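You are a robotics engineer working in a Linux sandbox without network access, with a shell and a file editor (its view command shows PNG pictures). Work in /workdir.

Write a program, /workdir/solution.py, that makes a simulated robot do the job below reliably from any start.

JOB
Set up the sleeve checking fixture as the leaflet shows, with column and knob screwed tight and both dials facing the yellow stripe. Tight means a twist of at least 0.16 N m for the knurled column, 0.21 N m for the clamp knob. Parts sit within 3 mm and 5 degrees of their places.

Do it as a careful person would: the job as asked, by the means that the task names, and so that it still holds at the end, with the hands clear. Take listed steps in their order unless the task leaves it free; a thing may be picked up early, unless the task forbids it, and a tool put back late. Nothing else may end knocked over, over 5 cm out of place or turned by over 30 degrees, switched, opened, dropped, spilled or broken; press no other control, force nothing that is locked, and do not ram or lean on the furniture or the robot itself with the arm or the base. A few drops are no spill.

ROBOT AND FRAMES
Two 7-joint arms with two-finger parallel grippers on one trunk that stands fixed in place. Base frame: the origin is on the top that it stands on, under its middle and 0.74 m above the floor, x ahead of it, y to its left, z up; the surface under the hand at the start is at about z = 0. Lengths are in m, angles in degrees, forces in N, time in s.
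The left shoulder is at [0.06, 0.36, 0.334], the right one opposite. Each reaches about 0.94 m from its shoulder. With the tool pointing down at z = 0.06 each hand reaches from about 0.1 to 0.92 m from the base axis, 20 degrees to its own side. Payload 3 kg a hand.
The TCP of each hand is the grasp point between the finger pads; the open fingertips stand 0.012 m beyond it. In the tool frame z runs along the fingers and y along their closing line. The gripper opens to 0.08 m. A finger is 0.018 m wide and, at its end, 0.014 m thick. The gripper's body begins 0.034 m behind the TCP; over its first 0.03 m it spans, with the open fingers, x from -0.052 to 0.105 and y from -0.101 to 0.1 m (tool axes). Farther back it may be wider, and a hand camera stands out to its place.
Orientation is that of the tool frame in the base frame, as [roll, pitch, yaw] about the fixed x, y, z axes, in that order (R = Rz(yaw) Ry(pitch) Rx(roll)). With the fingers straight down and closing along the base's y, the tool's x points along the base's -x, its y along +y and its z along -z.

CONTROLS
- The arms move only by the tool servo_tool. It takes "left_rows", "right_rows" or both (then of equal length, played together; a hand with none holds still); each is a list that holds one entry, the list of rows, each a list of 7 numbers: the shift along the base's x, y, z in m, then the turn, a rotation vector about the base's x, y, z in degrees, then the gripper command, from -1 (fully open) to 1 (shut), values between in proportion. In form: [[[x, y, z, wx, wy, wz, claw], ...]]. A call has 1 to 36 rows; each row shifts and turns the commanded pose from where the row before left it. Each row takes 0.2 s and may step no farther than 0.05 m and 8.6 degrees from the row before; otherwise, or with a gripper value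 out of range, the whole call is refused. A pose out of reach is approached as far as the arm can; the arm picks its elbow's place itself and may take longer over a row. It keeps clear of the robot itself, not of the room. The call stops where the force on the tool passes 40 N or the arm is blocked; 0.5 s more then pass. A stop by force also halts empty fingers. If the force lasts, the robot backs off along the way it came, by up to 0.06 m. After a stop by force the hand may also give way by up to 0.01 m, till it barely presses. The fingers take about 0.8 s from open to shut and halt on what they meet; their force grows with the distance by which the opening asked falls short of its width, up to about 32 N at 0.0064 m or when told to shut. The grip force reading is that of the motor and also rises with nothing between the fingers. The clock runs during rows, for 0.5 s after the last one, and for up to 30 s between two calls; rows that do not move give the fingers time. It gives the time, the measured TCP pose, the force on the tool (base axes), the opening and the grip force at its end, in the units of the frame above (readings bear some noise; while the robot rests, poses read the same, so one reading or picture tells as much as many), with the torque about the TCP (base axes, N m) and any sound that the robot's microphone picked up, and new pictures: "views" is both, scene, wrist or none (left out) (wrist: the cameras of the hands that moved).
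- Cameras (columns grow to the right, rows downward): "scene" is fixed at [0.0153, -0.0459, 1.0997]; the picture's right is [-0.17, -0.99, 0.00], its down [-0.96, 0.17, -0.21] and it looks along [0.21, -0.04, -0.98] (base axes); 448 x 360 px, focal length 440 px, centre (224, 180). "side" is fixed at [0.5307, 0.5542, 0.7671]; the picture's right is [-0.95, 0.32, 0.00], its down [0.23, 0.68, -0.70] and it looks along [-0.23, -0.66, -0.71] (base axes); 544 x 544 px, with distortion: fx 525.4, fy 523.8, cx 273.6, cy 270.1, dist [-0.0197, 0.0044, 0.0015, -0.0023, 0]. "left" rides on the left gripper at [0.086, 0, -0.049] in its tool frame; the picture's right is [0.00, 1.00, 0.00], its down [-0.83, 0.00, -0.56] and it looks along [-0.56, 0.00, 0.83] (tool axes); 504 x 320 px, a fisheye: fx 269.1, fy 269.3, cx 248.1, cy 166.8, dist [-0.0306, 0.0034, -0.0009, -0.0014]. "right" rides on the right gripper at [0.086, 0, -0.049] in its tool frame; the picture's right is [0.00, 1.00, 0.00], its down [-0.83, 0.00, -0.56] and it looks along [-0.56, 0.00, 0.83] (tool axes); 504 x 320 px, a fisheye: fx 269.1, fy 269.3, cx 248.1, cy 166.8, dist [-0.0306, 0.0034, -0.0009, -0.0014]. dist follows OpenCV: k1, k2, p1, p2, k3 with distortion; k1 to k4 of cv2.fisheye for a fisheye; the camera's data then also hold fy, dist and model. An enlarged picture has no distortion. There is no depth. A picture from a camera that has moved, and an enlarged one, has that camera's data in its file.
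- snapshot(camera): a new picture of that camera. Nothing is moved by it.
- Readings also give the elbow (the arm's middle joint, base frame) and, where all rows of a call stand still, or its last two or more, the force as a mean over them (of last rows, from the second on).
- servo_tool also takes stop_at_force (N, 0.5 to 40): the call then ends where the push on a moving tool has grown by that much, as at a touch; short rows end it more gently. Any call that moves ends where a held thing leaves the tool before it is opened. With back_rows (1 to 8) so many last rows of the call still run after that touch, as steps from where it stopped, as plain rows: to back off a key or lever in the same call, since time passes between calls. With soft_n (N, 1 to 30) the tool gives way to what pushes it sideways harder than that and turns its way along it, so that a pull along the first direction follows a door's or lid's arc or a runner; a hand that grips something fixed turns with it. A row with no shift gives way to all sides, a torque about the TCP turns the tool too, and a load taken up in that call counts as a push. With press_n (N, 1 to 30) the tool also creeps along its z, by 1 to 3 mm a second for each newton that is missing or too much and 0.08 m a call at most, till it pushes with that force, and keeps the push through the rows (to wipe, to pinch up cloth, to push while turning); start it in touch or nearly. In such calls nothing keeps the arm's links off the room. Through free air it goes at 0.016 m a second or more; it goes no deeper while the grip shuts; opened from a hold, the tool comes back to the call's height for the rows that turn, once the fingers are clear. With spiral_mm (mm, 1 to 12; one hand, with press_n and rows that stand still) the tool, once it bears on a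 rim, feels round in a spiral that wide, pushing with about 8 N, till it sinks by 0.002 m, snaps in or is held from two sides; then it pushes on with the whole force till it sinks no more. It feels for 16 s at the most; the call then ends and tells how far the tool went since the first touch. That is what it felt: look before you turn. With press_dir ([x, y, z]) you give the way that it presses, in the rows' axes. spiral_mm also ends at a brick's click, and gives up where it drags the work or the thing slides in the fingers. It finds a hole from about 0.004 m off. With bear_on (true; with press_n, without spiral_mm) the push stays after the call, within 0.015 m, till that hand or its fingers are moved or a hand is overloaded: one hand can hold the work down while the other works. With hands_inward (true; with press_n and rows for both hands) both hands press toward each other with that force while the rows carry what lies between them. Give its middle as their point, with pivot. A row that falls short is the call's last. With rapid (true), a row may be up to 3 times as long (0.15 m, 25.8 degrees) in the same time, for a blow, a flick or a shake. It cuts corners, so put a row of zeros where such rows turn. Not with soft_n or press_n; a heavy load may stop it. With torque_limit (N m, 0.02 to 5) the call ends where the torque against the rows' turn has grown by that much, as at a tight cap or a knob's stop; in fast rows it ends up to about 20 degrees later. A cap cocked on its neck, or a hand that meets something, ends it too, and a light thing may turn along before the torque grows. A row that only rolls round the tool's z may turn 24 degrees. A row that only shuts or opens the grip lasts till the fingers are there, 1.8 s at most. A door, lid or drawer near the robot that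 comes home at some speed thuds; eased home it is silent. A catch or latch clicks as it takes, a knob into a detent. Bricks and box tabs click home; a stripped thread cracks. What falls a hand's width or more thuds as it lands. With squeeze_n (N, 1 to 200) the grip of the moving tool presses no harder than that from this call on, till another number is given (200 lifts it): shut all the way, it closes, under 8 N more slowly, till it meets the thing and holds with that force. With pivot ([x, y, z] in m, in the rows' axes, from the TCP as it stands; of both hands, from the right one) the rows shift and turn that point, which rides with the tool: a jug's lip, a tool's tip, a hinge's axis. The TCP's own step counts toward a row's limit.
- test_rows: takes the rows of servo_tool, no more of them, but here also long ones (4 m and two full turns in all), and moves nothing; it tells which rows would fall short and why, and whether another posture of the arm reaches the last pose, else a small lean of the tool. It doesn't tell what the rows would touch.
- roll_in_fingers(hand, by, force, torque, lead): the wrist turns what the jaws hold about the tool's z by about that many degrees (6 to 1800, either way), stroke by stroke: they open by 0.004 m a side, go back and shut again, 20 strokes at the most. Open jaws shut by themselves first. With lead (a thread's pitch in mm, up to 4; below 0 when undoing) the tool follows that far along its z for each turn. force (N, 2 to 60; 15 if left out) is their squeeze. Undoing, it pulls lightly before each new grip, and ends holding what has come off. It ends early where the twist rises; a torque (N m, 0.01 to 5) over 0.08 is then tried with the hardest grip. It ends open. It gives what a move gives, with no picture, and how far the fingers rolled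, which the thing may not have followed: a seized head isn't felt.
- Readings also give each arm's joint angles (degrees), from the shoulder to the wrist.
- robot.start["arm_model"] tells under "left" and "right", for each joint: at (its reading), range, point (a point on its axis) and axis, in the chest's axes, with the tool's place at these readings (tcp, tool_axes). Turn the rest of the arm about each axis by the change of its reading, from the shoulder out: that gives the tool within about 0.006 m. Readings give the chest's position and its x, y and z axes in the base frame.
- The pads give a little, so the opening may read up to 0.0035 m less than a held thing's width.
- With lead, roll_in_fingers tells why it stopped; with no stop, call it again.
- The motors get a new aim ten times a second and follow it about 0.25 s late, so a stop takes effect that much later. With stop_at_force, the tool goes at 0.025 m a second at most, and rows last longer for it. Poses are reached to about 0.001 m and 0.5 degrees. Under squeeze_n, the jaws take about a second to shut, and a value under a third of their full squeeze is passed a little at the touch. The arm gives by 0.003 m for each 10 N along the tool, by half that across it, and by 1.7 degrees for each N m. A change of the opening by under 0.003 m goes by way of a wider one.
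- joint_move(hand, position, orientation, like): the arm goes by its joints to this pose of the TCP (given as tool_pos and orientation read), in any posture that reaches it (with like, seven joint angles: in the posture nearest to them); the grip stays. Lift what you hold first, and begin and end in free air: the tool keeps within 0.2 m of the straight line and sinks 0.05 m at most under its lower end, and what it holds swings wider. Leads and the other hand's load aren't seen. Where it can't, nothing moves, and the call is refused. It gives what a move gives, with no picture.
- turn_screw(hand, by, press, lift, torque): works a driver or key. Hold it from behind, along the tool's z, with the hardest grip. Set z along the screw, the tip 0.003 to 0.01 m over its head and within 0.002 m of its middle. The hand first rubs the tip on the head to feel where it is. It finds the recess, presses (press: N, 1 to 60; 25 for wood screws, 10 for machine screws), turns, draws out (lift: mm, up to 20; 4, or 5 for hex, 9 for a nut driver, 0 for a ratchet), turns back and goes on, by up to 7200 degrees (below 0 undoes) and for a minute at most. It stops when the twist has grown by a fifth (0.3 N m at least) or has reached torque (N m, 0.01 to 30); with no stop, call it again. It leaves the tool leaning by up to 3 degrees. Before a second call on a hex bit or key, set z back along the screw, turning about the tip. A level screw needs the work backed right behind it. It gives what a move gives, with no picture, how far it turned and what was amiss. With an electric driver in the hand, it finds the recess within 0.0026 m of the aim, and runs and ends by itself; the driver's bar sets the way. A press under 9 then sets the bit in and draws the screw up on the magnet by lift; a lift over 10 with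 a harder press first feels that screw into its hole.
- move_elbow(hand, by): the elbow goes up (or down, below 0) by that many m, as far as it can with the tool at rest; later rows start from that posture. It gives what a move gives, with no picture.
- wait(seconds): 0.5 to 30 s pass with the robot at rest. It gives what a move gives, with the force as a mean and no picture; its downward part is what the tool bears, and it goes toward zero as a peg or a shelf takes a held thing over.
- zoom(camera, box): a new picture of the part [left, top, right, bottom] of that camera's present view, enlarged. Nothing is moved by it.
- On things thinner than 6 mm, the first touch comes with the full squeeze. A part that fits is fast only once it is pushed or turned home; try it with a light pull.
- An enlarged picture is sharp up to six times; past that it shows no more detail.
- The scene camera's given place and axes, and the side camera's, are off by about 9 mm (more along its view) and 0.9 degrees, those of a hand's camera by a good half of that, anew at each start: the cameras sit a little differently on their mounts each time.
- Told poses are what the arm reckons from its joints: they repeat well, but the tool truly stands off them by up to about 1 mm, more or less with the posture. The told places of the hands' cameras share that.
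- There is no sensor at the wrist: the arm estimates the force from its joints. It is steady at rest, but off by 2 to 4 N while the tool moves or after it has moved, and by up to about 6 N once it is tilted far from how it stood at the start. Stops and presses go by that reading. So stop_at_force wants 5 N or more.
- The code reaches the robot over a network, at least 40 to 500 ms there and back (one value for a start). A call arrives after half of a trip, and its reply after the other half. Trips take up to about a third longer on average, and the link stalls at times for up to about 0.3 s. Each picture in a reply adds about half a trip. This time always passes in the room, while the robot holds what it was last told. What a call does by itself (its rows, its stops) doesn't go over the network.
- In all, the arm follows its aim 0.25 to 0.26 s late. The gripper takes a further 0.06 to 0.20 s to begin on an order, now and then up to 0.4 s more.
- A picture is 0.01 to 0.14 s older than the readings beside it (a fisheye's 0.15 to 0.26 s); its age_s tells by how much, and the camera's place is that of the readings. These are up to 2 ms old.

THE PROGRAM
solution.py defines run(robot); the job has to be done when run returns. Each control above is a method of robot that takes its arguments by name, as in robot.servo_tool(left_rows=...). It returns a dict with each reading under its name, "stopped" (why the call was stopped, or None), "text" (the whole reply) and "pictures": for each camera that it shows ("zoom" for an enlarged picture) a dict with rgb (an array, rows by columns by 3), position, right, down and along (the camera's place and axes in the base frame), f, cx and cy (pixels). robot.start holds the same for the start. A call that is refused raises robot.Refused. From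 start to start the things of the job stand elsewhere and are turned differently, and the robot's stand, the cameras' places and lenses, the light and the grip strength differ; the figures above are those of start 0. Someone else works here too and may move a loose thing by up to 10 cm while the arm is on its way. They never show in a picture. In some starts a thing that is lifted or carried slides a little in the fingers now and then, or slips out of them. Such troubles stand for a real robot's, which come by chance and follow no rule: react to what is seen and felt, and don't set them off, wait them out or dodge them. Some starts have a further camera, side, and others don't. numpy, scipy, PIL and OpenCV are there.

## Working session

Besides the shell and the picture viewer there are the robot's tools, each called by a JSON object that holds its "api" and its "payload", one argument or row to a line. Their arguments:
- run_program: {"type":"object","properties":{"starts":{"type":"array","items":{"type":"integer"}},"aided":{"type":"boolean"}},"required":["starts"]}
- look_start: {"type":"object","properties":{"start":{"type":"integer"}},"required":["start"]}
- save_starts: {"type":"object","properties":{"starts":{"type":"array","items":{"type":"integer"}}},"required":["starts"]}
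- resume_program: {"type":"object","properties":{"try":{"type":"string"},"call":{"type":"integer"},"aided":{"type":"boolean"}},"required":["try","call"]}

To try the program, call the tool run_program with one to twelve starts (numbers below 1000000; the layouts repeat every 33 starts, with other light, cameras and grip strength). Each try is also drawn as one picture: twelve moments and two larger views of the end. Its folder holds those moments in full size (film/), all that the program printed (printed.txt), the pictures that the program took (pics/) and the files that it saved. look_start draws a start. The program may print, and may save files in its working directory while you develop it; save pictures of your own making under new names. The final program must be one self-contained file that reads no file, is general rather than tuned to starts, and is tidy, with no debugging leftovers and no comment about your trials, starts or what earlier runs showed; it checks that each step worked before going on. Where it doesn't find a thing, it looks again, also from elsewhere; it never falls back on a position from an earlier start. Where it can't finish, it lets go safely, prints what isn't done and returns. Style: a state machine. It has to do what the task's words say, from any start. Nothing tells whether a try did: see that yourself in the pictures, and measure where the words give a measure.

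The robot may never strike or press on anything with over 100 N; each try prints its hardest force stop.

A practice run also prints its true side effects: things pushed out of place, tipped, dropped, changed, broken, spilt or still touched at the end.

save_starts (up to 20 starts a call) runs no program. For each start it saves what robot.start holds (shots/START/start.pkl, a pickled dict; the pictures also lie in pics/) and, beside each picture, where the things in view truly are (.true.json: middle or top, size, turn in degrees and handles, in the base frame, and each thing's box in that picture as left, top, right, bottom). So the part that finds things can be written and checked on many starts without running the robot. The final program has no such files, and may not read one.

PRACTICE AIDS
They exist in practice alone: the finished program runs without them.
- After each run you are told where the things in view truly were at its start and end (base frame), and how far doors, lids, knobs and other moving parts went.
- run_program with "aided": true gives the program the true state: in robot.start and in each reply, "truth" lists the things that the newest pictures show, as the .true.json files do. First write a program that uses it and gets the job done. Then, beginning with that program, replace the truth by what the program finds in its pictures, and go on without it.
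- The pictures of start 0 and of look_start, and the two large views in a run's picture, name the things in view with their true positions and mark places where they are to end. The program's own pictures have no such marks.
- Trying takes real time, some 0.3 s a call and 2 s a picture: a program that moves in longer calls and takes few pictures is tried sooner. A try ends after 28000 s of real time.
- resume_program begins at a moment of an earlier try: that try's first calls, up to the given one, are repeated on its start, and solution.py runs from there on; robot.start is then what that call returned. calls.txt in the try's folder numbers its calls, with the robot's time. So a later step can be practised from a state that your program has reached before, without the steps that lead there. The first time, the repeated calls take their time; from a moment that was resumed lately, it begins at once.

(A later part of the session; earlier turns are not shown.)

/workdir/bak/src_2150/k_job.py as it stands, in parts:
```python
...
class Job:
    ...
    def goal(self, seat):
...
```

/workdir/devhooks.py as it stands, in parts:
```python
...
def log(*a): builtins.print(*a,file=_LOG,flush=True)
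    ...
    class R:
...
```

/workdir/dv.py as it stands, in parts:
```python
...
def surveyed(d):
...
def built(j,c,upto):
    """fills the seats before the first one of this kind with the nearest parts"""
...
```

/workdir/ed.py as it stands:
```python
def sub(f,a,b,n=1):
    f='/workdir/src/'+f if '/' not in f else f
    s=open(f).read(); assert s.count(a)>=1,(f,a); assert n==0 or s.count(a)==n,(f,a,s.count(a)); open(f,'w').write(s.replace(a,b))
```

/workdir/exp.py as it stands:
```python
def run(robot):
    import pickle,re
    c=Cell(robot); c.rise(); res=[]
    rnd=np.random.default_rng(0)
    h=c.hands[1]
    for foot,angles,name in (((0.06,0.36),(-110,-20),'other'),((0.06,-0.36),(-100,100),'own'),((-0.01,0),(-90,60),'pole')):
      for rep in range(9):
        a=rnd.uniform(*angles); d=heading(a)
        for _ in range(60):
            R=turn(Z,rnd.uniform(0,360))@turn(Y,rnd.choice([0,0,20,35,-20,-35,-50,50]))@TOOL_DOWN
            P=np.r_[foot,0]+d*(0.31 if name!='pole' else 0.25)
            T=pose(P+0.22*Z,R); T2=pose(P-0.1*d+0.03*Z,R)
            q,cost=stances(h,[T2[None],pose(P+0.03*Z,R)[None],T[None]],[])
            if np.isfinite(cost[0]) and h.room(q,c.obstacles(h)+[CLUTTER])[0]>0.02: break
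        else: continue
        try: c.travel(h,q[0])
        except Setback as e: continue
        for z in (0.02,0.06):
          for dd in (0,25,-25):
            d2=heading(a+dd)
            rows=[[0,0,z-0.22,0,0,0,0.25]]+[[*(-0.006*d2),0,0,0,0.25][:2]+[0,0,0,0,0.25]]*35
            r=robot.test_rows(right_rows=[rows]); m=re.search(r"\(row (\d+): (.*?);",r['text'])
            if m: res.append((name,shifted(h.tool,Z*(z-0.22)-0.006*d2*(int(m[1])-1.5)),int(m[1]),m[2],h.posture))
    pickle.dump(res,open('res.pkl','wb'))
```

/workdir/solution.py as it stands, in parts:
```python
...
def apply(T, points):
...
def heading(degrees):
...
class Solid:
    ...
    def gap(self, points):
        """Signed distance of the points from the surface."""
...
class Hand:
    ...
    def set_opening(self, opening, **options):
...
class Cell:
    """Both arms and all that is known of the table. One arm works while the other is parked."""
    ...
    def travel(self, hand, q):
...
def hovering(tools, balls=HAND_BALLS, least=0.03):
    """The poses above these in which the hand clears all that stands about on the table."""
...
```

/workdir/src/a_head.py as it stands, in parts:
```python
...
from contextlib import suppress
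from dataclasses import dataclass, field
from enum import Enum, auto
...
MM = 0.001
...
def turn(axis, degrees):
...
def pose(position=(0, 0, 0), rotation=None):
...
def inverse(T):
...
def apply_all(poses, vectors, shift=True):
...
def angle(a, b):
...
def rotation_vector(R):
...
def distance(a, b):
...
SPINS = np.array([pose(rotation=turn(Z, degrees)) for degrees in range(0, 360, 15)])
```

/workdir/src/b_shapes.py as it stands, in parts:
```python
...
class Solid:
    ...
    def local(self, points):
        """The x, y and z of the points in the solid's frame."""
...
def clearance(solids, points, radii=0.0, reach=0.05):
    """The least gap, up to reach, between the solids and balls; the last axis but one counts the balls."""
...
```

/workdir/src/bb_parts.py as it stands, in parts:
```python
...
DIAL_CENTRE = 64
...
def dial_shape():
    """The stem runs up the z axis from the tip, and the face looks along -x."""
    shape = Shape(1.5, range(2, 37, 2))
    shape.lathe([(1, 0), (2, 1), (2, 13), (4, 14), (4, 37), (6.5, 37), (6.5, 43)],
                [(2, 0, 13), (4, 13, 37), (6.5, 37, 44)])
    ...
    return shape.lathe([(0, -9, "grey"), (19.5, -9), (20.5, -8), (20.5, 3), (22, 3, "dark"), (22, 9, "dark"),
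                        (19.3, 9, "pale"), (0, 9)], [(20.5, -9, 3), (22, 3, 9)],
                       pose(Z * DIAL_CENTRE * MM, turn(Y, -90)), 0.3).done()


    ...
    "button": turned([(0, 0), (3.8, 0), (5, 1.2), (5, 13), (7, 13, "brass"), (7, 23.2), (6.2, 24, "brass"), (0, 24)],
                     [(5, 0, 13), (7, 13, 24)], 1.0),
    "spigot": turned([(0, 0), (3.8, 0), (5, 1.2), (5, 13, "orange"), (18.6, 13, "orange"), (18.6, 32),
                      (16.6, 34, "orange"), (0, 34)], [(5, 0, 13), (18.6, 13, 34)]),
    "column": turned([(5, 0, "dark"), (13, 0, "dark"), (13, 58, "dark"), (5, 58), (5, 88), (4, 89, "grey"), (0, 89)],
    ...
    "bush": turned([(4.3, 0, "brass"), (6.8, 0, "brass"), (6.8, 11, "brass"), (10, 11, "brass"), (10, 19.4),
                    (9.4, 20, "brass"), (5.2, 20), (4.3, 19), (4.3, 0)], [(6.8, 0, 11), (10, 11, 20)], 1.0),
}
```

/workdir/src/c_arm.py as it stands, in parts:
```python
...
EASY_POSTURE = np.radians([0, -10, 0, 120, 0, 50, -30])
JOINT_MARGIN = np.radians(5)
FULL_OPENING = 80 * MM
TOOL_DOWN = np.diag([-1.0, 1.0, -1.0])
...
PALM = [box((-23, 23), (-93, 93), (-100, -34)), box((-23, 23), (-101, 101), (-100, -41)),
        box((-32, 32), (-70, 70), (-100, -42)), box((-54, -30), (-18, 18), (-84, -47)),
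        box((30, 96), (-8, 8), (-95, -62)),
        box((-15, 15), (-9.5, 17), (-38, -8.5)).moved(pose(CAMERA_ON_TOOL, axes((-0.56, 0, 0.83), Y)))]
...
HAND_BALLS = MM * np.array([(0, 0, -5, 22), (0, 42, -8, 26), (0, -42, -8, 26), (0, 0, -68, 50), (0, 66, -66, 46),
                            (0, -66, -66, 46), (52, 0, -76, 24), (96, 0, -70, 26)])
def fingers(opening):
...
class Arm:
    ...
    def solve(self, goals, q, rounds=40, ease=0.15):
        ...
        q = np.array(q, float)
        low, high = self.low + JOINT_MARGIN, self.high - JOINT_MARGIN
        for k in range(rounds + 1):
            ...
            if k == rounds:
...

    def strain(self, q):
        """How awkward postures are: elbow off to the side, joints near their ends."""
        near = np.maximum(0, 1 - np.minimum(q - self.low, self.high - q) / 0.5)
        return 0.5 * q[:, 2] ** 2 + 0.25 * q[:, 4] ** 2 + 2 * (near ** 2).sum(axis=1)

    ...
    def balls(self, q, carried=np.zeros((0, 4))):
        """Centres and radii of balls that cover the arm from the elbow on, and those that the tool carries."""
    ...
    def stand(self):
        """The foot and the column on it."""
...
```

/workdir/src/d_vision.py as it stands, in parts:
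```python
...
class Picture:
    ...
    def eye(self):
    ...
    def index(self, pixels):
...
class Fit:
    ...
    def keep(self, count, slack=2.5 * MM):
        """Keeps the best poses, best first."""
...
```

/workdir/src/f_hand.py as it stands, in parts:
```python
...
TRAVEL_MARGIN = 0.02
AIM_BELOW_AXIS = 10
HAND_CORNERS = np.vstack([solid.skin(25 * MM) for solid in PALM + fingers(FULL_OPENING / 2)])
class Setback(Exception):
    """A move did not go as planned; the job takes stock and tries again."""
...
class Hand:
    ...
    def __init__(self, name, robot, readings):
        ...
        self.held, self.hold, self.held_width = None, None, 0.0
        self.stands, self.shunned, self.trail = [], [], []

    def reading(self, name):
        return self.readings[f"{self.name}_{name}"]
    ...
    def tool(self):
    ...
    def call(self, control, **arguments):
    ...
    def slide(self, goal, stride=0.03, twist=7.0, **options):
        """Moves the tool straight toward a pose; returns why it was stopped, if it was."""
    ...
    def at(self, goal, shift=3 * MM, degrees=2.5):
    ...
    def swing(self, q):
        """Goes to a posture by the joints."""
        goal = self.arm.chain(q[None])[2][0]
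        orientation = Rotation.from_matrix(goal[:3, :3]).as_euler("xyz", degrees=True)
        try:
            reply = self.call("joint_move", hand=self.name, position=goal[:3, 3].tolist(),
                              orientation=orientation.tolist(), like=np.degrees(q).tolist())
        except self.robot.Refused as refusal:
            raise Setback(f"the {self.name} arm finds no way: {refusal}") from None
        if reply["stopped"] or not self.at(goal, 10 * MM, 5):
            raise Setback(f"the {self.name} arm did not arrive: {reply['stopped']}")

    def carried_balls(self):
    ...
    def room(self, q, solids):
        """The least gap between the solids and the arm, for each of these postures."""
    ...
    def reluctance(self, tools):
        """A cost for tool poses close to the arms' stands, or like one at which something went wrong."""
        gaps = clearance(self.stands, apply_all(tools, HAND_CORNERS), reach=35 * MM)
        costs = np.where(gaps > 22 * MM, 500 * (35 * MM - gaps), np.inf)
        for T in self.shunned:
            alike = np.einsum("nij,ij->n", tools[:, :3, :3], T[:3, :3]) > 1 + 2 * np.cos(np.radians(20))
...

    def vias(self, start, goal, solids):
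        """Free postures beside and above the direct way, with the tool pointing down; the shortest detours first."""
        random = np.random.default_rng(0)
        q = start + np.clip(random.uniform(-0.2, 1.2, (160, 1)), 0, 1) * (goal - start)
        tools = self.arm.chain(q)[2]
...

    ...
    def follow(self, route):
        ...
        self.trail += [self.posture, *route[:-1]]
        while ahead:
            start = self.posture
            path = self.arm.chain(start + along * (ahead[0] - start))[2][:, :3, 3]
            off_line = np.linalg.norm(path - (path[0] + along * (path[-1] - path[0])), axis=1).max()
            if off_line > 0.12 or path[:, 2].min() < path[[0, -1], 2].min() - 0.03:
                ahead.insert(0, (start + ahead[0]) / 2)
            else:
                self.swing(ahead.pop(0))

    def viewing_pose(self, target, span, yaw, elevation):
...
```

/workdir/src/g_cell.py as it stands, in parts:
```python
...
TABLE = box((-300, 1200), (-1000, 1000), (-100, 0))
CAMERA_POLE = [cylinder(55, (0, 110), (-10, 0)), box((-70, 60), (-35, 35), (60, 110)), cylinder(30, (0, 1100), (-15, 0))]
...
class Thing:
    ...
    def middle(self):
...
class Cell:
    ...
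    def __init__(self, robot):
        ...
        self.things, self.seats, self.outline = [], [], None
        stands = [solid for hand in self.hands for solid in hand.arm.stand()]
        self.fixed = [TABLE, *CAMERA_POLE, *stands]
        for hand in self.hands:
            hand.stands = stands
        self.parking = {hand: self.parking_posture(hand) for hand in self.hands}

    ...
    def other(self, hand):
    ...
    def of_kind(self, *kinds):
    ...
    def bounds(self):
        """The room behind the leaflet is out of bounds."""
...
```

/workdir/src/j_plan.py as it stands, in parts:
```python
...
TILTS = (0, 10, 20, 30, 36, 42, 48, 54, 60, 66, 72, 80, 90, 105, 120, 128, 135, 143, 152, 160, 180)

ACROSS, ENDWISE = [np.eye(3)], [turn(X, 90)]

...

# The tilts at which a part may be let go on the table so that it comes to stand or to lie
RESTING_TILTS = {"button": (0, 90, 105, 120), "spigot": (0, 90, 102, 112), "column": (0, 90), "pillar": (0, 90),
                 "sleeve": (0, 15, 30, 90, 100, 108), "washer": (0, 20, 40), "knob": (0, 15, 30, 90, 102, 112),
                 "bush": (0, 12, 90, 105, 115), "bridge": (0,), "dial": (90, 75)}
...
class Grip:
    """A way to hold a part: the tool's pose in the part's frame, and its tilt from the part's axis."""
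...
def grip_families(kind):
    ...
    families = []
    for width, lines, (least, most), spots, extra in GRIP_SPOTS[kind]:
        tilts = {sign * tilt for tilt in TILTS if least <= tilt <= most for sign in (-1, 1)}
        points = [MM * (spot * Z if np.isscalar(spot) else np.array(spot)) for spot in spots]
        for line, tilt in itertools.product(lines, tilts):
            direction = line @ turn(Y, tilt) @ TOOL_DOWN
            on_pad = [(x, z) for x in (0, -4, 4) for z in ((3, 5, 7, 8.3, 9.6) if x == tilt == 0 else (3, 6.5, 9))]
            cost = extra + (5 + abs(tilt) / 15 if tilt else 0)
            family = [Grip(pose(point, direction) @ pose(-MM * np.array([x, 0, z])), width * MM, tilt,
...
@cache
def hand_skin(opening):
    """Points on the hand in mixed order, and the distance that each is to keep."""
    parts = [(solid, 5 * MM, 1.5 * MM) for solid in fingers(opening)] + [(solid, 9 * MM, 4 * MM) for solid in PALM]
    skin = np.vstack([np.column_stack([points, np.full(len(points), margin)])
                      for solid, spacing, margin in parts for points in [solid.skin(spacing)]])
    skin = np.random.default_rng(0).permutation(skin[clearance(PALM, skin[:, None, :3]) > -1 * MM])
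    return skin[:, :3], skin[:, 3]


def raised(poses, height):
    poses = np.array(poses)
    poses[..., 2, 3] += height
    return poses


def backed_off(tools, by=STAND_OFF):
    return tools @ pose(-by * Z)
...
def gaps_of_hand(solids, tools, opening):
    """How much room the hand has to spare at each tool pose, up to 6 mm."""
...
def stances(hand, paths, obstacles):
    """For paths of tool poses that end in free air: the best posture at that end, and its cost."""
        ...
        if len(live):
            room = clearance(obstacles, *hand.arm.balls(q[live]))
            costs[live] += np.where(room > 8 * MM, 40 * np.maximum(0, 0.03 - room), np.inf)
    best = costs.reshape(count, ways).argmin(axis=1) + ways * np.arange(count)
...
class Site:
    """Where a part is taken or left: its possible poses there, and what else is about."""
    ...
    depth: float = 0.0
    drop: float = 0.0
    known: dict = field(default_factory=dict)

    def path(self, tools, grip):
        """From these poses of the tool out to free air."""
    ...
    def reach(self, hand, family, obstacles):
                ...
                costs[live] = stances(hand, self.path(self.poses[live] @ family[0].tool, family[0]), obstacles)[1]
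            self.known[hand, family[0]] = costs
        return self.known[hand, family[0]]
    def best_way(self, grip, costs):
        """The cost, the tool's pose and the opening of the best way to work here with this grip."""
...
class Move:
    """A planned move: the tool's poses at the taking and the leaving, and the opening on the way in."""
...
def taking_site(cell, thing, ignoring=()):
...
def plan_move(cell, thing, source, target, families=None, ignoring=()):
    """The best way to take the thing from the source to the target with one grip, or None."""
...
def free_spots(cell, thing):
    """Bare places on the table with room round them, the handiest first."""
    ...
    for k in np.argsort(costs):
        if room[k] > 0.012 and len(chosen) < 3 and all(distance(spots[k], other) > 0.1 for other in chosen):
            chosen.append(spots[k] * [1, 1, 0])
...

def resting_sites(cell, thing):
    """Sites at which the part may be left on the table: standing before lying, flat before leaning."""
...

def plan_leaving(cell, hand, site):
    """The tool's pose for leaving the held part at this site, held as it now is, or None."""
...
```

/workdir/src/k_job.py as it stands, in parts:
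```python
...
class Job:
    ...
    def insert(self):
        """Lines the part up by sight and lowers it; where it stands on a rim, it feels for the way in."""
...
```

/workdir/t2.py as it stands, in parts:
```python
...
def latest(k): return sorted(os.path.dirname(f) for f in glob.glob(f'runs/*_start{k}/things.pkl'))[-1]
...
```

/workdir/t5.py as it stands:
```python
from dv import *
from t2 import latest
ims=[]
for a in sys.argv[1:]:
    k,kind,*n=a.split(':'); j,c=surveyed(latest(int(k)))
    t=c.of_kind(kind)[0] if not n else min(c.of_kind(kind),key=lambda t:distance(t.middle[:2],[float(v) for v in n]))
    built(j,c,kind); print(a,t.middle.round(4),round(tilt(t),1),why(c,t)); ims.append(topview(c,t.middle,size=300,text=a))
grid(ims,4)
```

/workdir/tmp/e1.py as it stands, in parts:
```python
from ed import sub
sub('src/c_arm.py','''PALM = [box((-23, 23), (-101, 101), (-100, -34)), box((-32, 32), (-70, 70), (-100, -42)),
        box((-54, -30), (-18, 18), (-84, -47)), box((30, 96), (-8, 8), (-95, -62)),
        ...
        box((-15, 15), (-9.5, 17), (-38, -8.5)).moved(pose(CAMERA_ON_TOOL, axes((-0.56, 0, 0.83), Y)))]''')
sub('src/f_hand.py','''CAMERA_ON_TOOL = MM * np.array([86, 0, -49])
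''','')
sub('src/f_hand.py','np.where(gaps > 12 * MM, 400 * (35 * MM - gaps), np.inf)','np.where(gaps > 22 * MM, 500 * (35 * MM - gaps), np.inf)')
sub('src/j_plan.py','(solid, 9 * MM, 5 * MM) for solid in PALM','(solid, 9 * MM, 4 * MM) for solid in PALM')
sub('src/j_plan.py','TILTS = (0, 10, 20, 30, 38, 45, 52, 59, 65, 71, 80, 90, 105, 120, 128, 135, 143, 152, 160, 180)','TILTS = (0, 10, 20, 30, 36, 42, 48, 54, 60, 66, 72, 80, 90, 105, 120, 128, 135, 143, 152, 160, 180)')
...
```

```bash
cd /workdir; export PYTHONPATH=.:$PYTHONPATH; cat > tmp/e2.py <<'E'
from ed import sub
f='src/c_arm.py'
sub(f,'JOINT_MARGIN = np.radians(5)','JOINT_MARGINS = np.radians([[5, 5, 5, 5, 8, 12, 5], [5, 5, 5, 11, 8, 5, 5]])')
sub(f,'low, high = self.low + JOINT_MARGIN, self.high - JOINT_MARGIN','low, high = self.low + JOINT_MARGINS[0], self.high - JOINT_MARGINS[1]')
f='src/f_hand.py'
sub(f,'''        self.stands, self.shunned, self.trail = [], [], []
''','''        self.stands, self.shunned, self.trail = [], [], []
        self.random = np.random.default_rng(0)
''')
sub(f,'''        """Goes to a posture by the joints."""
''','''        """Goes to a posture by the joints or, if that is refused and the way is short, by the tool. Else False."""
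''')
sub(f,'''            reply = self.call("joint_move", hand=self.name, position=goal[:3, 3].tolist(),
                              orientation=orientation.tolist(), like=np.degrees(q).tolist())
        except self.robot.Refused as refusal:
            raise Setback(f"the {self.name} arm finds no way: {refusal}") from None
        if reply["stopped"] or not self.at(goal, 10 * MM, 5):
            raise Setback(f"the {self.name} arm did not arrive: {reply['stopped']}")
''','''            stopped = self.call("joint_move", hand=self.name, position=goal[:3, 3].tolist(),
                                orientation=orientation.tolist(), like=np.degrees(q).tolist())["stopped"]
        except self.robot.Refused:
            if np.abs(q - self.posture).max() > 0.4:
                return False
            stopped = self.slide(goal, stop_at_force=20)
        if stopped or not self.at(goal, 10 * MM, 5):
            raise Setback(f"the {self.name} arm did not arrive: {stopped}")
        return True
''')
sub(f,'''        random = np.random.default_rng(0)
        q = start + np.clip''','''        random = self.random
        q = start + np.clip''')
sub(f,'''        while ahead:
            start = self.posture
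''','''        for _ in range(60):
            start = self.posture
''')
sub(f,'''            if off_line > 0.12 or path[:, 2].min() < path[[0, -1], 2].min() - 0.03:
                ahead.insert(0, (start + ahead[0]) / 2)
            else:
                self.swing(ahead.pop(0))
''','''            straight = off_line < 0.12 and path[:, 2].min() > path[[0, -1], 2].min() - 0.03
            ahead = ahead[1:] if straight and self.swing(ahead[0]) else [(start + ahead[0]) / 2, *ahead]
            if not ahead:
                return
        raise Setback(f"the {self.name} arm finds no way")
''')
f='src/bb_parts.py'
sub(f,'[(20.5, -9, 3), (22, 3, 9)]','[(20.5, -9, 9), (22, 3, 9)]')
sub(f,'[(5, 0, 13), (7, 13, 24)]','[(5, 0, 24), (7, 13, 24)]')
sub(f,'[(5, 0, 13), (18.6, 13, 34)]','[(5, 0, 34), (18.6, 13, 34)]')
sub(f,'[(6.8, 0, 11), (10, 11, 20)]','[(6.8, 0, 20), (10, 11, 20)]')
f='src/j_plan.py'
s=open(f).read()
a=s.index('ACROSS, ENDWISE'); b=s.index('# The tilts at which')
s=s[:a]+'''# Where a part may be gripped: width in mm, turns of the closing line about the part's z, the greatest tilt about
# that line, heights or points between the pads in mm, and an extra cost
GRIP_SPOTS = {
    "button": [(14, (0,), 180, (18.5, 21.5), 0)],
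    "spigot": [(37.2, (0,), 180, (23.5, 29), 0)],
    "column": [(26, (0,), 135, (52, 40, 25), 0)],
    "pillar": [(20, (0,), 135, (62, 48, 35), 0)],
    "sleeve": [(56, (0,), 180, (15, 22), 0)],
    "washer": [(26, (0,), 90, (4.5, 6.8), 0)],
    "knob": [(33, (0,), 180, (9.5, 13.5), 0)],
    "bush": [(20, (0,), 180, (15.5, 18), 0)],
    "bridge": [(28, (90,), 48, [(0, y, 6), (0, y, 9.5)], abs(y) / 9) for y in (0, 14, -14, 36, -36, 56, -56)],
    "dial": [(44, (0, 180), 135, (DIAL_CENTRE,), 0), (18, (90, 270), 60, (DIAL_CENTRE + 8,), 0)],
}

# The points of the pads that may meet the part, as x and z of the tool in mm
PAD_POINTS = [(x, z) for x in (0, -4, 4) for z in (3, 6.5, 9)]
PAD_POINTS_STRAIGHT, PAD_POINTS_TILTED = [(0, 5), (0, 8), (0, 9.6)], [(-6.5, 9.8), (6.5, 9.8)]

'''+s[b:]
open(f,'w').write(s)
sub(f,'''    for width, lines, (least, most), spots, extra in GRIP_SPOTS[kind]:
        tilts = {sign * tilt for tilt in TILTS if least <= tilt <= most for sign in (-1, 1)}''','''    for width, spins, most, spots, extra in GRIP_SPOTS[kind]:
        tilts = {sign * tilt for tilt in TILTS if tilt <= most for sign in (-1, 1)}''')
sub(f,'''        for line, tilt in itertools.product(lines, tilts):
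            direction = line @ turn(Y, tilt) @ TOOL_DOWN
            on_pad = [(x, z) for x in (0, -4, 4) for z in ((3, 5, 7, 8.3, 9.6) if x == tilt == 0 else (3, 6.5, 9))]
''','''        for spin, tilt in itertools.product(spins, tilts):
            direction = turn(Z, spin) @ turn(Y, tilt) @ TOOL_DOWN
            on_pad = PAD_POINTS + (PAD_POINTS_TILTED if tilt else PAD_POINTS_STRAIGHT)
''')
sub(f,'''            room = clearance(obstacles, *hand.arm.balls(q[live]))
''','''            room = clearance(obstacles, *hand.arm.balls(q[live], HAND_BALLS[:None if tools is paths[-1] else 0]))
''')
sub(f,'''    drop: float = 0.0
    known:''','''    drop: float = 0.0
    costs: np.ndarray | float = 0.0
    known:''')
sub(f,'self.known[hand, family[0]] = costs','self.known[hand, family[0]] = costs + self.costs')
s=open(f).read()
a=s.index('def resting_sites'); b=s.index('def plan_leaving')
s=s[:a]+'''def resting_sites(cell, thing, as_it_lies=False):
    """Sites at which the part may be left on the table: standing before lying, flat before leaning.

    A lying part is best left with its top toward the robot, from where it is easily gripped.
    """
    shape, lean = thing.shape, angle(thing.pose[:3, 2], Z)
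    spots, solids = free_spots(cell, thing), cell.solids(but=[thing]) + cell.bounds()
    choices = [[turn(Y, tilt), turn(Y, -tilt)] if tilt else [np.eye(3)]
               for tilt in RESTING_TILTS[thing.kind] if tilt <= 90 or lean > 135]
    for rotations, spot in itertools.product(choices + [[thing.pose[:3, :3]]] * as_it_lies, spots):
        rise = -min(((shape.skin - shape.middle) @ rotation[2]).min() for rotation in rotations)
        poses = np.concatenate([pose(spot + rise * Z) @ SPINS @ pose(-R @ shape.middle, R) for R in rotations])
        stands = rotations[0][2, 2] > 0.99 and np.ptp(shape.skin[:, 2]) > 0.02
        yield Site(shape, poses, solids, drop=(1.5 if stands else 6) * MM, costs=2 * (1 + poses[:, 0, 2]))


def plan_setting_down(cell, thing):
    source = taking_site(cell, thing)
    moves = (plan_move(cell, thing, source, target) for target in resting_sites(cell, thing))
    return next(filter(None, moves), None) or plan_makeshift(cell, thing)


def pinch_lines(shape):
    """The ways to pinch a solid of a part: the closing line's turn, the width, and the limits of the point pinched."""
    for solid in shape.solids:
        (x, y, z), widths = solid.half - 1.5 * MM, 2 * solid.half
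        yield solid, turn(Z, 90), widths[0], (0, -y * (not solid.round), -z), (0, y * (not solid.round), z)
        yield solid, turn(X, 90), widths[2], *(((0.75 * x, 0, 0), (x, 0, 0)) if solid.round else ((-x, -y, 0), (x, y, 0)))


def makeshift_grips(cell, thing, solid, line, width, low, high):
    """Finds by trial pinches of this kind for which the hand has room; each with its tool pose and opening.

    A trial holds the point pinched, the spin about the solid's axis, the tilt about the closing line, two small
    turns off that line which the part gives way to, the point of the pad, and the play beside each finger.
    """
    least = np.r_[low, -np.pi * solid.round, -np.pi, -0.26, -0.26, -7.5 * MM, 0, 2.5 * MM]
    most = np.r_[high, np.pi * solid.round, np.pi, 0.26, 0.26, 7.5 * MM, 10.5 * MM, 9 * MM]
    points, margins = hand_skin(round(width, 4))
    outward = np.outer(np.sign(points[:, 1]) * (margins == margins.min()), Y)
    solids, random = cell.solids() + cell.bounds(), cell.hands[0].random

    def tools(trials, skewed=True):
        spin, tilt, skew = (Rotation.from_rotvec(trials[:, columns] @ np.array(about)).as_matrix()
                            for columns, about in (([3], [Z]), ([4], [Y]), ([5, 6], [skewed * X, skewed * Z])))
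        T = np.tile(np.eye(4), (len(trials), 1, 1))
        T[:, :3, :3] = spin @ line @ tilt @ skew
        T[:, :3, 3] = (spin @ trials[:, :3, None] - T[:, :3, :3:2] @ trials[:, 7:9, None])[..., 0]
        return solid.pose @ T

    def rate(trials, count=None):
        """The room to spare, and a cost for an unsure hold."""
        T = thing.pose @ tools(trials)
        skin = apply_all(T, points[:count] + trials[:, 9, None, None] * outward[:count])
        gaps = np.min([clearance(solids, skin, margins[:count], 2.5 * MM), -0.05 * (T[:, 2, 2] + 0.3),
                       clearance(cell.hands[0].stands, skin, STAND_MARGIN + MM, 2.5 * MM)], axis=0)
        return gaps, (100 * np.abs(trials[:, 7]) + 200 * np.maximum(trials[:, 8] - 6 * MM, 0) - 800 * gaps
                      + 3 * np.hypot(trials[:, 5], trials[:, 6]) + 25 * np.linalg.norm(trials[:, :3], axis=1))

    trials = random.uniform(least, most, (2000, len(least)))
    trials = trials[np.argsort(rate(trials, 200)[1])[:60]]
    gaps, costs = rate(trials)
    for stride in np.geomspace(0.25, 0.04, 40):
        steps = stride * random.normal(size=trials.shape) * (random.random(trials.shape) < 0.4)
        tried = np.clip(trials + steps * np.minimum(most - least, 1.0), least, most)
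        new_gaps, new_costs = rate(tried)
        better = new_costs < costs
        trials[better], gaps[better], costs[better] = tried[better], new_gaps[better], new_costs[better]
    return [(Grip(tool, width, 0.0, cost), thing.pose @ taking, width + 2 * trial[9]) for trial, tool, taking, gap, cost
            in zip(trials, tools(trials, False), tools(trials), gaps, costs) if gap > 0]


def plan_makeshift(cell, thing):
    """A move that gets a part out of a tight place by whatever can be pinched of it, or None."""
    source, options = taking_site(cell, thing), []
    obstacles = {hand: cell.obstacles(hand, but=[thing]) for hand in cell.hands}
    found = [option for pinch in pinch_lines(thing.shape) if 7.5 * MM < pinch[2] < 60 * MM
             for option in makeshift_grips(cell, thing, *pinch)]
    for hand in cell.hands if found else ():
        reach = stances(hand, source.path(np.array([option[1] for option in found]), None), obstacles[hand])[1]
        options += [(cost + grip.cost, hand, grip, taking, opening) for cost, (grip, taking, opening)
                    in zip(reach, found) if np.isfinite(cost)]
    for cost, hand, grip, taking, opening in sorted(options, key=lambda option: option[0])[:12]:
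        if gaps_of_hand(source.solids, np.array([backed_off(taking, by) for by in (6 * MM, 20 * MM)]), opening).min() > -MM:
            for target in resting_sites(cell, replace(thing, pose=taking @ inverse(grip.tool)), True):
                leaving = target.best_way(grip, target.reach(hand, [grip], obstacles[hand]))[1]
                if leaving is not None:
                    return Move(hand, grip, taking, opening, target, leaving, cost)
    return None


'''+s[b:]
open(f,'w').write(s)
sub(f,'''        if room[k] > 0.012 and len(chosen) < 3 and all(distance(spots[k], other) > 0.1 for other in chosen):''','''        if room[k] > 0.012 and len(chosen) < 3 and all(distance(spots[k], other) > 0.1 for other in chosen):''')
sub('src/a_head.py','import dataclass, field','import dataclass, field, replace')
sub('src/f_hand.py','AIM_BELOW_AXIS = 10','STAND_MARGIN = 22 * MM\nAIM_BELOW_AXIS = 10')
sub('src/f_hand.py','gaps > 22 * MM','gaps > STAND_MARGIN')
E
python3 tmp/e2.py; cat > tmp/a2.py <<'E'
from dv import *
from t2 import latest
for a in sys.argv[1:]:
    k,kind,*n=a.split(':'); j,c=surveyed(latest(int(k)))
    t=c.of_kind(kind)[0] if not n else min(c.of_kind(kind),key=lambda t:distance(t.middle[:2],[float(v) for v in n]))
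    built(j,c,kind); t0=time.time(); m=plan_makeshift(c,t)
    if m:
        P=m.leaving@inverse(m.grip.tool); H=m.taking@inverse(m.grip.tool)
        print(a,m.hand.name,'w',round(m.grip.width*1e3),'slack',round((m.opening-m.grip.width)*500,1),'cost',round(m.cost,1),round(m.grip.cost,1),'z',m.taking[:3,2].round(2),'xz',m.taking[2,0].round(2),'skew',round(np.degrees(np.linalg.norm(rotation_vector(H[:3,:3]@t.pose[:3,:3].T)))),'left at',P[:3,3].round(3),round(angle(P[:3,2],Z)),f'{time.time()-t0:.0f}s',flush=True)
    else: print(a,'NONE',[(round(p[2]*1e3),len(makeshift_grips(c,t,*p))) for p in pinch_lines(t.shape) if 0.0075<p[2]<0.06],f'{time.time()-t0:.0f}s',flush=True)
E
export OMP_NUM_THREADS=1 OPENBLAS_NUM_THREADS=1; printf "%s\n" 2:washer 3:washer 8:washer 8:bridge 18:bridge 26:bridge 9:dial:.486:-.096 14:dial:.188:-.032 17:dial:.354:-.265 23:dial:.423:-.186 24:dial:.457:-.124 28:bush:.171:.381 31:button:.448:-.168 32:button:.209:.295 32:knob 32:dial:.181:-.442 | xargs -P2 -n4 timeout 280 python3 tmp/a2.py
```

```text
2:washer right w 26 slack 6.2 cost 1.9 1.4 z [ 0.11  0.27 -0.96] xz -0.29 skew 13 left at [ 0.52  -0.4    0.008] 180 4s
18:bridge left w 28 slack 6.0 cost 1.7 1.2 z [ 0.11 -0.41 -0.91] xz 0.4 skew 15 left at [ 0.16  0.   -0.  ] 0 5s
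3:washer left w 26 slack 4.6 cost 2.0 1.7 z [-0.71  0.15 -0.69] xz 0.73 skew 10 left at [ 0.16  0.02 -0.  ] 0 4s
26:bridge right w 28 slack 8.5 cost 0.9 0.4 z [ 0.01 -0.   -1.  ] xz -0.0 skew 1 left at [ 0.52  0.32 -0.  ] 0 12s
8:washer NONE [(26, 1), (8, 0)] 14s
8:bridge NONE [(28, 58), (12, 0)] 20s
9:dial:.486:-.096 left w 8 slack 8.4 cost -1.7 -1.8 z [ 0.27 -0.17 -0.95] xz -0.3 skew 3 left at [ 0.202 -0.016  0.026] 100 35s
17:dial:.354:-.265 left w 44 slack 9.0 cost -1.1 -1.6 z [-0.08  0.17 -0.98] xz 0.12 skew 4 left at [ 0.16  -0.066  0.009] 90 39s
14:dial:.188:-.032 right w 18 slack 6.3 cost -1.6 -1.6 z [-0.29 -0.51 -0.81] xz 0.57 skew 0 left at [ 0.538 -0.285  0.031] 98 44s
23:dial:.423:-.186 right w 44 slack 8.6 cost -1.9 -1.9 z [-0.26 -0.01 -0.97] xz 0.24 skew 1 left at [ 0.586 -0.26   0.009] 90 25s
31:button:.448:-.168 left w 24 slack 7.6 cost -1.8 -1.8 z [ 0.06 -0.   -1.  ] xz -0.06 skew 1 left at [ 0.467 -0.09   0.007] 89 14s
32:button:.209:.295 right w 14 slack 8.8 cost 5.2 0.5 z [-0.55  0.18 -0.82] xz 0.58 skew 19 left at [0.502 0.288 0.007] 90 12s
32:knob NONE [(33, 0), (19, 0)] 14s
24:dial:.457:-.124 left w 41 slack 7.4 cost -1.7 -1.8 z [ 0.25 -0.06 -0.97] xz 0.26 skew 0 left at [0.586 0.3   0.009] 90 45s
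32:dial:.181:-.442 right w 44 slack 8.2 cost 1.1 0.2 z [-0.84  0.05 -0.54] xz 0.84 skew 9 left at [ 0.581 -0.517  0.002] 64 21s
28:bush:.171:.381 NONE [(14, 2), (20, 0), (20, 5), (9, 0)] 14s
```

```bash
cd /workdir; export PYTHONPATH=.:$PYTHONPATH; python3 t5.py 8:washer 8:bridge 32:knob 28:bush:.171:.381 | cut -c1-200
```

```text
8:washer [ 0.1552 -0.2806  0.004 ] 0.0 room [(26, -30), (26, -20), (26, -10), (26, 20), (26, 30), (26, 36), (26, 42), (26, 48)] reach 1 ok []
8:bridge [ 0.2164 -0.1063  0.0085] 15.4 room [] reach 0 ok []
32:knob [ 0.1718 -0.3598  0.0105] 2.4 room [(33, -36), (33, -30), (33, -20), (33, 20), (33, 30), (33, 36), (33, 42), (33, 48), (33, 54)] reach 1 ok []
28:bush:.171:.381 [0.1708 0.3813 0.01  ] 0.0 room [(20, -36), (20, -30), (20, -20), (20, 30), (20, 36), (20, 42), (20, 48), (20, 54), (20, 60)] reach 0 ok []
```

View /workdir/tmp/o.png

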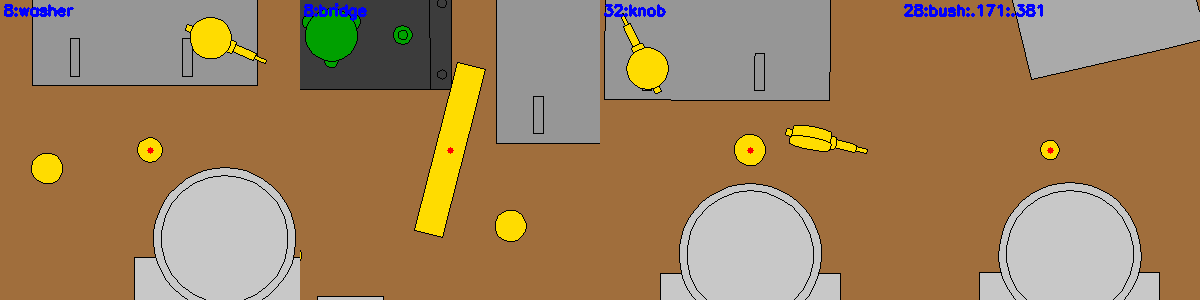

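```bash
cd /workdir; export PYTHONPATH=.:$PYTHONPATH; cat > tmp/e3.py <<'E'
from ed import sub
f='src/c_arm.py'
sub(f,'JOINT_MARGINS = np.radians([[5, 5, 5, 5, 8, 12, 5], [5, 5, 5, 11, 8, 5, 5]])','JOINT_MARGIN = np.radians(5)')
sub(f,'low, high = self.low + JOINT_MARGINS[0], self.high - JOINT_MARGINS[1]','low, high = self.low + JOINT_MARGIN, self.high - JOINT_MARGIN')
sub(f,'''elbow off to the side, joints near their ends."""''','''elbow off to the side, joints near their ends, forearm folded onto its side."""''')
sub(f,'''        return 0.5 * q[:, 2] ** 2 + 0.25 * q[:, 4] ** 2 + 2 * (near ** 2).sum(axis=1)''','''        folded = np.maximum(0, q[:, 3] - 2.7) * np.sin(q[:, 4]) ** 2
        return 0.5 * q[:, 2] ** 2 + 0.35 * q[:, 4] ** 2 + 2 * (near ** 2).sum(axis=1) + 25 * folded''')
E
python3 tmp/e3.py; cat > tmp/exp1.py <<'E'

def run(robot):
    c=Cell(robot); c.rise(); hand=c.hands[0]; foot=np.array([0.06,0.36,0.0])
    for h in c.hands: h.stands=[]
    hand.set_opening(0.03)
    for az,tilt,twist,roll,z in ((35,45,180,0,.025),(35,52,180,0,.025),(35,56,180,0,.03),(35,60,180,0,.032),(35,66,180,0,.04),(35,52,200,0,.025),(35,52,215,0,.025),(35,52,145,0,.025),(35,40,180,0,.025),(35,-33,0,0,.025),(35,-25,0,0,.025),(35,-33,25,0,.025),(35,20,90,35,.04),(35,0,90,-35,.04),(35,0,90,35,.04)):
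        out=heading(az); R=turn(Z,az+twist+180)@turn(Y,tilt)@TOOL_DOWN@turn(X,roll)
        for r0 in (0.15,0.17,0.2):
            start=pose(foot+r0*out+z*Z,R)
            q,cost=stances(hand,[start[None],hovering(backed_off(start))[None]],[])
            if np.isfinite(cost[0]): break
        else: log(az,tilt,twist,roll,'unreachable',R[:,2].round(2)); continue
        try: c.travel(hand,q[0])
        except Setback as e: log('no way',e); continue
        hand.slide(backed_off(start),stop_at_force=8); hand.slide(start,stop_at_force=8)
        st=hand.slide(pose(foot+0.09*out+z*Z,R),stride=0.003,stop_at_force=8)
        H=hand.tool; pts=apply(H,np.vstack([s.skin(0.005) for s in PALM+fingers(0.03)])); g=np.min([s.gap(pts) for s in hand.arm.stand()],axis=0)
        log(az,tilt,twist,roll,'r',round(distance(H[:2,3],foot[:2])*1e3,1),'z',round(H[2,3]*1e3),'turned',round(np.degrees(np.linalg.norm(rotation_vector(H[:3,:3]@R.T))),1),'gap',round(g.min()*1e3,1),(apply(inverse(H),pts[g.argmin()])*1e3).round(),np.degrees(hand.posture).round(),(st or '')[:90])
        hand.slide(backed_off(start)); hand.slide(hovering(backed_off(start)))
E
cat src/*.py devhooks.py tmp/exp1.py > solution.py
```

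```text
(no output)
```

{"api": "run_program", "payload": {
  "starts": [0]
}}

```text
start 0: the program ran to its end; ended at 250 s after 98 calls; force stops 0; side effects: none; picture: runs/030_start0/film.png
truly, at the start (base frame, m): rest button middle [0.171, -0.06, 0.012], turned -28.0 degrees; rest button middle [0.483, 0.202, 0.012], turned 168.0 degrees; rest button middle [0.565, 0.208, 0.012], turned -107.0 degrees; centring spigot middle [0.187, -0.004, 0.017], turned -80.0 degrees; guide pillar middle [0.308, 0.283, 0.05], turned -97.0 degrees; master sleeve middle [0.067, -0.219, 0.015], turned 56.0 degrees; gauge bridge middle [0.227, -0.458, 0.017], turned -139.0 degrees; thick washer middle [0.453, -0.473, 0.012], turned -103.0 degrees; stem bush middle [0.461, 0.078, 0.01], turned -121.0 degrees; dial gauge middle [0.196, -0.144, 0.009], turned 12.0 degrees; stem bush middle [0.231, -0.071, 0.01], turned -106.0 degrees; dial gauge middle [0.405, -0.554, 0.009], turned -85.0 degrees; knurled column middle [0.24, -0.213, 0.045], turned -146.0 degrees; clamp knob middle [0.565, -0.294, 0.01], turned -63.0 degrees; fixture leaflet middle [0.611, -0.036, 0.133], turned -90.0 degrees; gauge parts board middle [0.345, -0.375, 0.024], turned -90.0 degrees
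truly, at the end (base frame, m): rest button middle [0.171, -0.06, 0.012], turned -28.0 degrees; rest button middle [0.483, 0.202, 0.012], turned 168.0 degrees; rest button middle [0.565, 0.208, 0.012], turned -107.0 degrees; centring spigot middle [0.187, -0.004, 0.017], turned -80.0 degrees; guide pillar middle [0.308, 0.283, 0.05], turned -97.0 degrees; master sleeve middle [0.067, -0.219, 0.015], turned 56.0 degrees; gauge bridge middle [0.227, -0.458, 0.017], turned -139.0 degrees; thick washer middle [0.453, -0.473, 0.012], turned -103.0 degrees; stem bush middle [0.461, 0.078, 0.01], turned -121.0 degrees; dial gauge middle [0.196, -0.144, 0.009], turned 12.0 degrees; stem bush middle [0.231, -0.071, 0.01], turned -106.0 degrees; dial gauge middle [0.405, -0.554, 0.009], turned -85.0 degrees; knurled column middle [0.24, -0.213, 0.045], turned -146.0 degrees; clamp knob middle [0.565, -0.294, 0.01], turned -63.0 degrees; pin block middle [0.297, 0.234, 0.01], turned -97.0 degrees
```

```bash
cd /workdir; grep -v "^      " runs/030_start0/log.txt | sed 's/  */ /g; s/\. / /g' | cut -c1-220
```

```text
35 45 180 0 r 130.1 z 25 turned 0.1 gap 19.9 [ 99 0 -51.] [-34 13 -1 170 0 42 -0.] 
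35 52 180 0 r 118.3 z 25 turned 0.1 gap 21.2 [ 99 0 -51.] [-32 17 -2 167 1 48 -1.] 
35 56 180 0 r 110.5 z 30 turned 0.4 gap 20.4 [ 9 -15 12.] [-33 19 -1 166 0 52 -0.] 
35 60 180 0 r 111.9 z 32 turned 0.2 gap 22.0 [ 9 -15 12.] [-35 21 -0 163 0 56 -0.] 
35 66 180 0 r 112.7 z 40 turned 0.3 gap 23.1 [ 9 15 12.] [-33 24 -1 159 1 64 -1.] 
35 52 200 0 r 120.7 z 24 turned 0.2 gap 20.6 [ 99 15 -51.] [-46 18 2 167 10 48 -0.] 
35 52 215 0 r 121.1 z 25 turned 0.5 gap 17.2 [ 9 30 12.] [-52 17 1 168 21 47 -2.] 
35 52 145 0 r 120.7 z 25 turned 0.2 gap 16.7 [ 9 -30 12.] [-18 17 -1 168 -20 47 2.] 
35 40 180 0 r 139.3 z 25 turned 0.2 gap 20.3 [ 99 0 -51.] [-34 11 -1 172 1 37 -0.] 
35 -33 0 0 r 152.7 z 24 turned 0.2 gap 56.8 [-54 0 -47.] [ 96 -12 -141 174 -24 32 -164.] 
35 -25 0 0 r 170.2 z 24 turned 2.7 gap 64.5 [-54 -9 -47.] [ 40 18 -55 174 49 30 -209.] 
35 -33 25 0 r 158.5 z 24 turned 0.1 gap 57.3 [-54 -18 -47.] [ 72 -17 -130 174 -20 30 -153.] 
35 20 90 35 r 154.7 z 40 turned 0.3 gap 19.7 [ 23 -101 -41.] [-23 7 -3 171 -17 41 -59.] 
35 0 90 -35 unreachable [ 0.47 0.33 -0.82]
35 0 90 35 r 155.5 z 40 turned 0.1 gap 20.2 [ 0 -101 -41.] [-35 5 0 174 0 37 -90.] 
```

```bash
cd /workdir; export PYTHONPATH=.:$PYTHONPATH OMP_NUM_THREADS=1 OPENBLAS_NUM_THREADS=1
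cat > tmp/e4.py <<'E'
from ed import sub
f='src/f_hand.py'
sub(f,'STAND_MARGIN = 22 * MM\n','OWN_STAND_MARGIN, OTHER_STAND_MARGIN = 20.5 * MM, 27 * MM\n')
sub(f,'''        gaps = clearance(self.stands, apply_all(tools, HAND_CORNERS), reach=35 * MM)
        costs = np.where(gaps > STAND_MARGIN, 500 * (35 * MM - gaps), np.inf)
''','''        corners = apply_all(tools, HAND_CORNERS)
        gaps = np.minimum(clearance(self.arm.stand(), corners, OWN_STAND_MARGIN, 10 * MM),
                          clearance(self.other_stand, corners, OTHER_STAND_MARGIN, 10 * MM))
        costs = np.where(gaps > 0, 500 * (10 * MM - gaps), np.inf)
''')
sub(f,'self.stands, self.shunned','self.other_stand, self.shunned')
f='src/g_cell.py'
sub(f,'''        stands = [solid for hand in self.hands for solid in hand.arm.stand()]
        self.fixed = [TABLE, *CAMERA_POLE, *stands]
        for hand in self.hands:
            hand.stands = stands
''','''        self.stands = [solid for hand in self.hands for solid in hand.arm.stand()]
        self.fixed = [TABLE, *CAMERA_POLE, *self.stands]
        for hand in self.hands:
            hand.other_stand = self.other(hand).arm.stand()
''')
f='src/j_plan.py'
s=open(f).read()
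a=s.index('@cache\ndef hand_skin'); b=s.index('def raised')
s=s[:a]+'''@cache
def hand_skin(opening):
    """Points on the hand, corners and edges mostly first, and the distance that each is to keep."""
    parts = [(solid, 5 * MM, 1.5 * MM) for solid in fingers(opening)] + [(solid, 9 * MM, 3.5 * MM) for solid in PALM]
    rows = []
    for solid, spacing, margin in parts:
        points = solid.skin(spacing)
        faces = (np.abs(solid.local(points).T) > solid.half - 1e-9).sum(axis=1)
        rows.append(np.column_stack([points, np.full(len(points), margin), 0.15 ** faces * (faces < 3)]))
    skin = np.vstack(rows)
    skin = skin[clearance(PALM, skin[:, None, :3]) > -1 * MM]
    skin = skin[np.argsort(skin[:, 4] * np.random.default_rng(0).random(len(skin)))]
    return skin[:, :3], skin[:, 3]


'''+s[b:]
a=s.index('    def rate(trials'); b=s.index('def plan_makeshift')
s=s[:a]+'''    def rate(trials, count):
        """The room to spare, and a cost for an unsure hold."""
        T = thing.pose @ tools(trials)
        skin = apply_all(T, points[:count] + trials[:, 9, None, None] * outward[:count])
        gaps = np.min([clearance(solids, skin, margins[:count], 2.5 * MM), -0.05 * (T[:, 2, 2] + 0.3),
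                       clearance(cell.stands, skin, OWN_STAND_MARGIN + 0.3 * MM, 2.5 * MM)], axis=0)
        off_middle = np.linalg.norm(apply(solid.pose, trials[:, :3]) - thing.shape.middle, axis=1)
        return gaps, (100 * np.abs(trials[:, 7]) + 200 * np.maximum(trials[:, 8] - 6 * MM, 0) + 25 * off_middle
                      + 3 * np.hypot(trials[:, 5], trials[:, 6]) - 800 * gaps - 2000 * np.minimum(gaps, 0))

    trials = random.uniform(least, most, (3000, len(least)))
    trials = trials[np.argsort(rate(trials, 150)[1])[:60]]
    gaps, costs = rate(trials, 500)
    for stride in np.geomspace(0.25, 0.02, 70):
        steps = stride * random.normal(size=trials.shape) * (random.random(trials.shape) < 0.4)
        tried = np.clip(trials + steps * np.minimum(most - least, 1.0), least, most)
        new_gaps, new_costs = rate(tried, 500)
        better = new_costs < costs
        trials[better], gaps[better], costs[better] = tried[better], new_gaps[better], new_costs[better]
        worst, good = costs.argmax(), random.choice(np.argsort(costs)[:12])
        if gaps[worst] < 0:
            trials[worst], gaps[worst], costs[worst] = trials[good], gaps[good], costs[good]
    return [(Grip(tool, width, 0.0, cost), thing.pose @ taking, width + 2 * trial[9]) for trial, tool, taking, gap, cost
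            in zip(trials, tools(trials, False), tools(trials), *rate(trials, None)) if gap > 0]


'''+s[b:]
open(f,'w').write(s)
E
python3 tmp/e4.py; cat > tmp/a3.py <<'E'
from dv import *
from t2 import latest
j,c=surveyed(latest(8)); t=c.of_kind('bridge')[0]; built(j,c,'bridge')
print(len(hand_skin(0.02)[0]))
found=[o for p in pinch_lines(t.shape) if 0.0075<p[2]<0.06 for o in makeshift_grips(c,t,*p)]
src=taking_site(c,t)
for h in c.hands:
    r=stances(h,src.path(np.array([o[1] for o in found]),None),c.obstacles(h,but=[t]))[1]; print(h.name,np.isfinite(r).sum(),len(r))
print([round(1e3*gaps_of_hand(src.solids,np.array([backed_off(o[1],by) for by in (.006,.02)]),o[2]).min(),1) for o in found][:20])
print(free_spots(c,t))
E
python3 tmp/a3.py; printf "%s\n" 8:washer 28:bush:.171:.381 32:knob 2:washer 3:washer 32:dial:.181:-.442 | xargs -P2 -n3 timeout 280 python3 tmp/a2.py
```

```text
2020
left 54 60
right 14 60
[np.float64(5.7), np.float64(6.0), np.float64(3.9), np.float64(6.0), np.float64(4.5), np.float64(5.6), np.float64(4.4), np.float64(3.8), np.float64(6.0), np.float64(4.2), np.float64(3.7), np.float64(4.5), np.float64(5.4), np.float64(4.1), np.float64(3.6), np.float64(2.9), np.float64(3.8), np.float64(3.3), np.float64(5.1), np.float64(3.2)]
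[array([ 0.16, -0.04,  0.  ]), array([0.16, 0.18, 0.  ])]
2:washer right w 26 slack 6.5 cost 1.0 0.2 z [ 0.14  0.35 -0.93] xz -0.37 skew 2 left at [ 0.52  -0.4    0.008] 180 2s
8:washer right w 26 slack 4.6 cost 5.1 0.8 z [-0.33 -0.71 -0.62] xz 0.78 skew 6 left at [ 0.18  -0.02   0.002] 0 3s
3:washer left w 26 slack 7.2 cost -0.0 -0.3 z [-0.67  0.27 -0.7 ] xz 0.72 skew 0 left at [ 0.16  0.02 -0.  ] 0 2s
28:bush:.171:.381 left w 20 slack 7.7 cost 5.2 -0.4 z [-0.66 -0.46 -0.59] xz 0.81 skew 2 left at [ 0.38  0.52 -0.  ] 0 5s
32:knob NONE [(33, 5), (19, 0)] 6s
32:dial:.181:-.442 right w 44 slack 9.0 cost 1.0 -0.6 z [-0.8   0.03 -0.61] xz 0.79 skew 3 left at [ 0.583 -0.529  0.003] 73 11s
```

```bash
cd /workdir; export PYTHONPATH=.:$PYTHONPATH OMP_NUM_THREADS=1 OPENBLAS_NUM_THREADS=1; cat > tmp/e5.py <<'E'
from ed import sub
f='src/j_plan.py'
sub(f,'def resting_sites(cell, thing, as_it_lies=False):','def resting_sites(cell, thing, as_held=None):')
sub(f,'''standing before lying, flat before leaning.

''','''standing before lying, flat before leaning, last as held.

''')
sub(f,'choices + [[thing.pose[:3, :3]]] * as_it_lies, spots','choices + ([] if as_held is None else [[as_held[:3, :3]]]), spots')
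sub(f,'resting_sites(cell, replace(thing, pose=taking @ inverse(grip.tool)), True)','resting_sites(cell, thing, taking @ inverse(grip.tool))')
sub('src/a_head.py','import dataclass, field, replace','import dataclass, field')
E
python3 tmp/e5.py; sed -i "s/latest(8)); t=c.of_kind('bridge')\[0\]; built(j,c,'bridge')/latest(32)); t=c.of_kind('knob')[0]; built(j,c,'knob')/" tmp/a3.py; echo "print([(o[1][:3,2].round(2),o[1][:3,3].round(4)) for o in found][:5])" >> tmp/a3.py;  python3 tmp/a3.py | sed 's/np.float64//g'; python3 tmp/a2.py 8:bridge 32:knob
```

```text
2020
left 0 22
right 0 22
[(1.1), (1.1), (1.2), (0.6), (1.2), (1.2), (0.9), (0.1), (1.1), (0.6), (1.4), (1.3), (0.1), (1.0), (0.3), (-0.6), (-0.5), (2.3), (-0.3), (1.1)]
[array([ 0.38, -0.54,  0.  ]), array([ 0.18, -0.02,  0.  ]), array([ 0.48, -0.54,  0.  ])]
[(array([-0.57,  0.04, -0.82]), array([ 0.1787, -0.3603,  0.0267])), (array([-0.57,  0.04, -0.82]), array([ 0.1787, -0.3603,  0.0267])), (array([-0.57,  0.04, -0.82]), array([ 0.1782, -0.3603,  0.0263])), (array([-0.57,  0.03, -0.82]), array([ 0.1782, -0.3602,  0.0262])), (array([-0.57,  0.04, -0.82]), array([ 0.1786, -0.3604,  0.0267]))]
8:bridge left w 28 slack 8.3 cost -1.2 -1.2 z [-0.03  0.07 -1.  ] xz 0.05 skew 13 left at [ 0.16  -0.04   0.002] 3 4s
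32:knob NONE [(33, 5), (19, 0)] 6s
```

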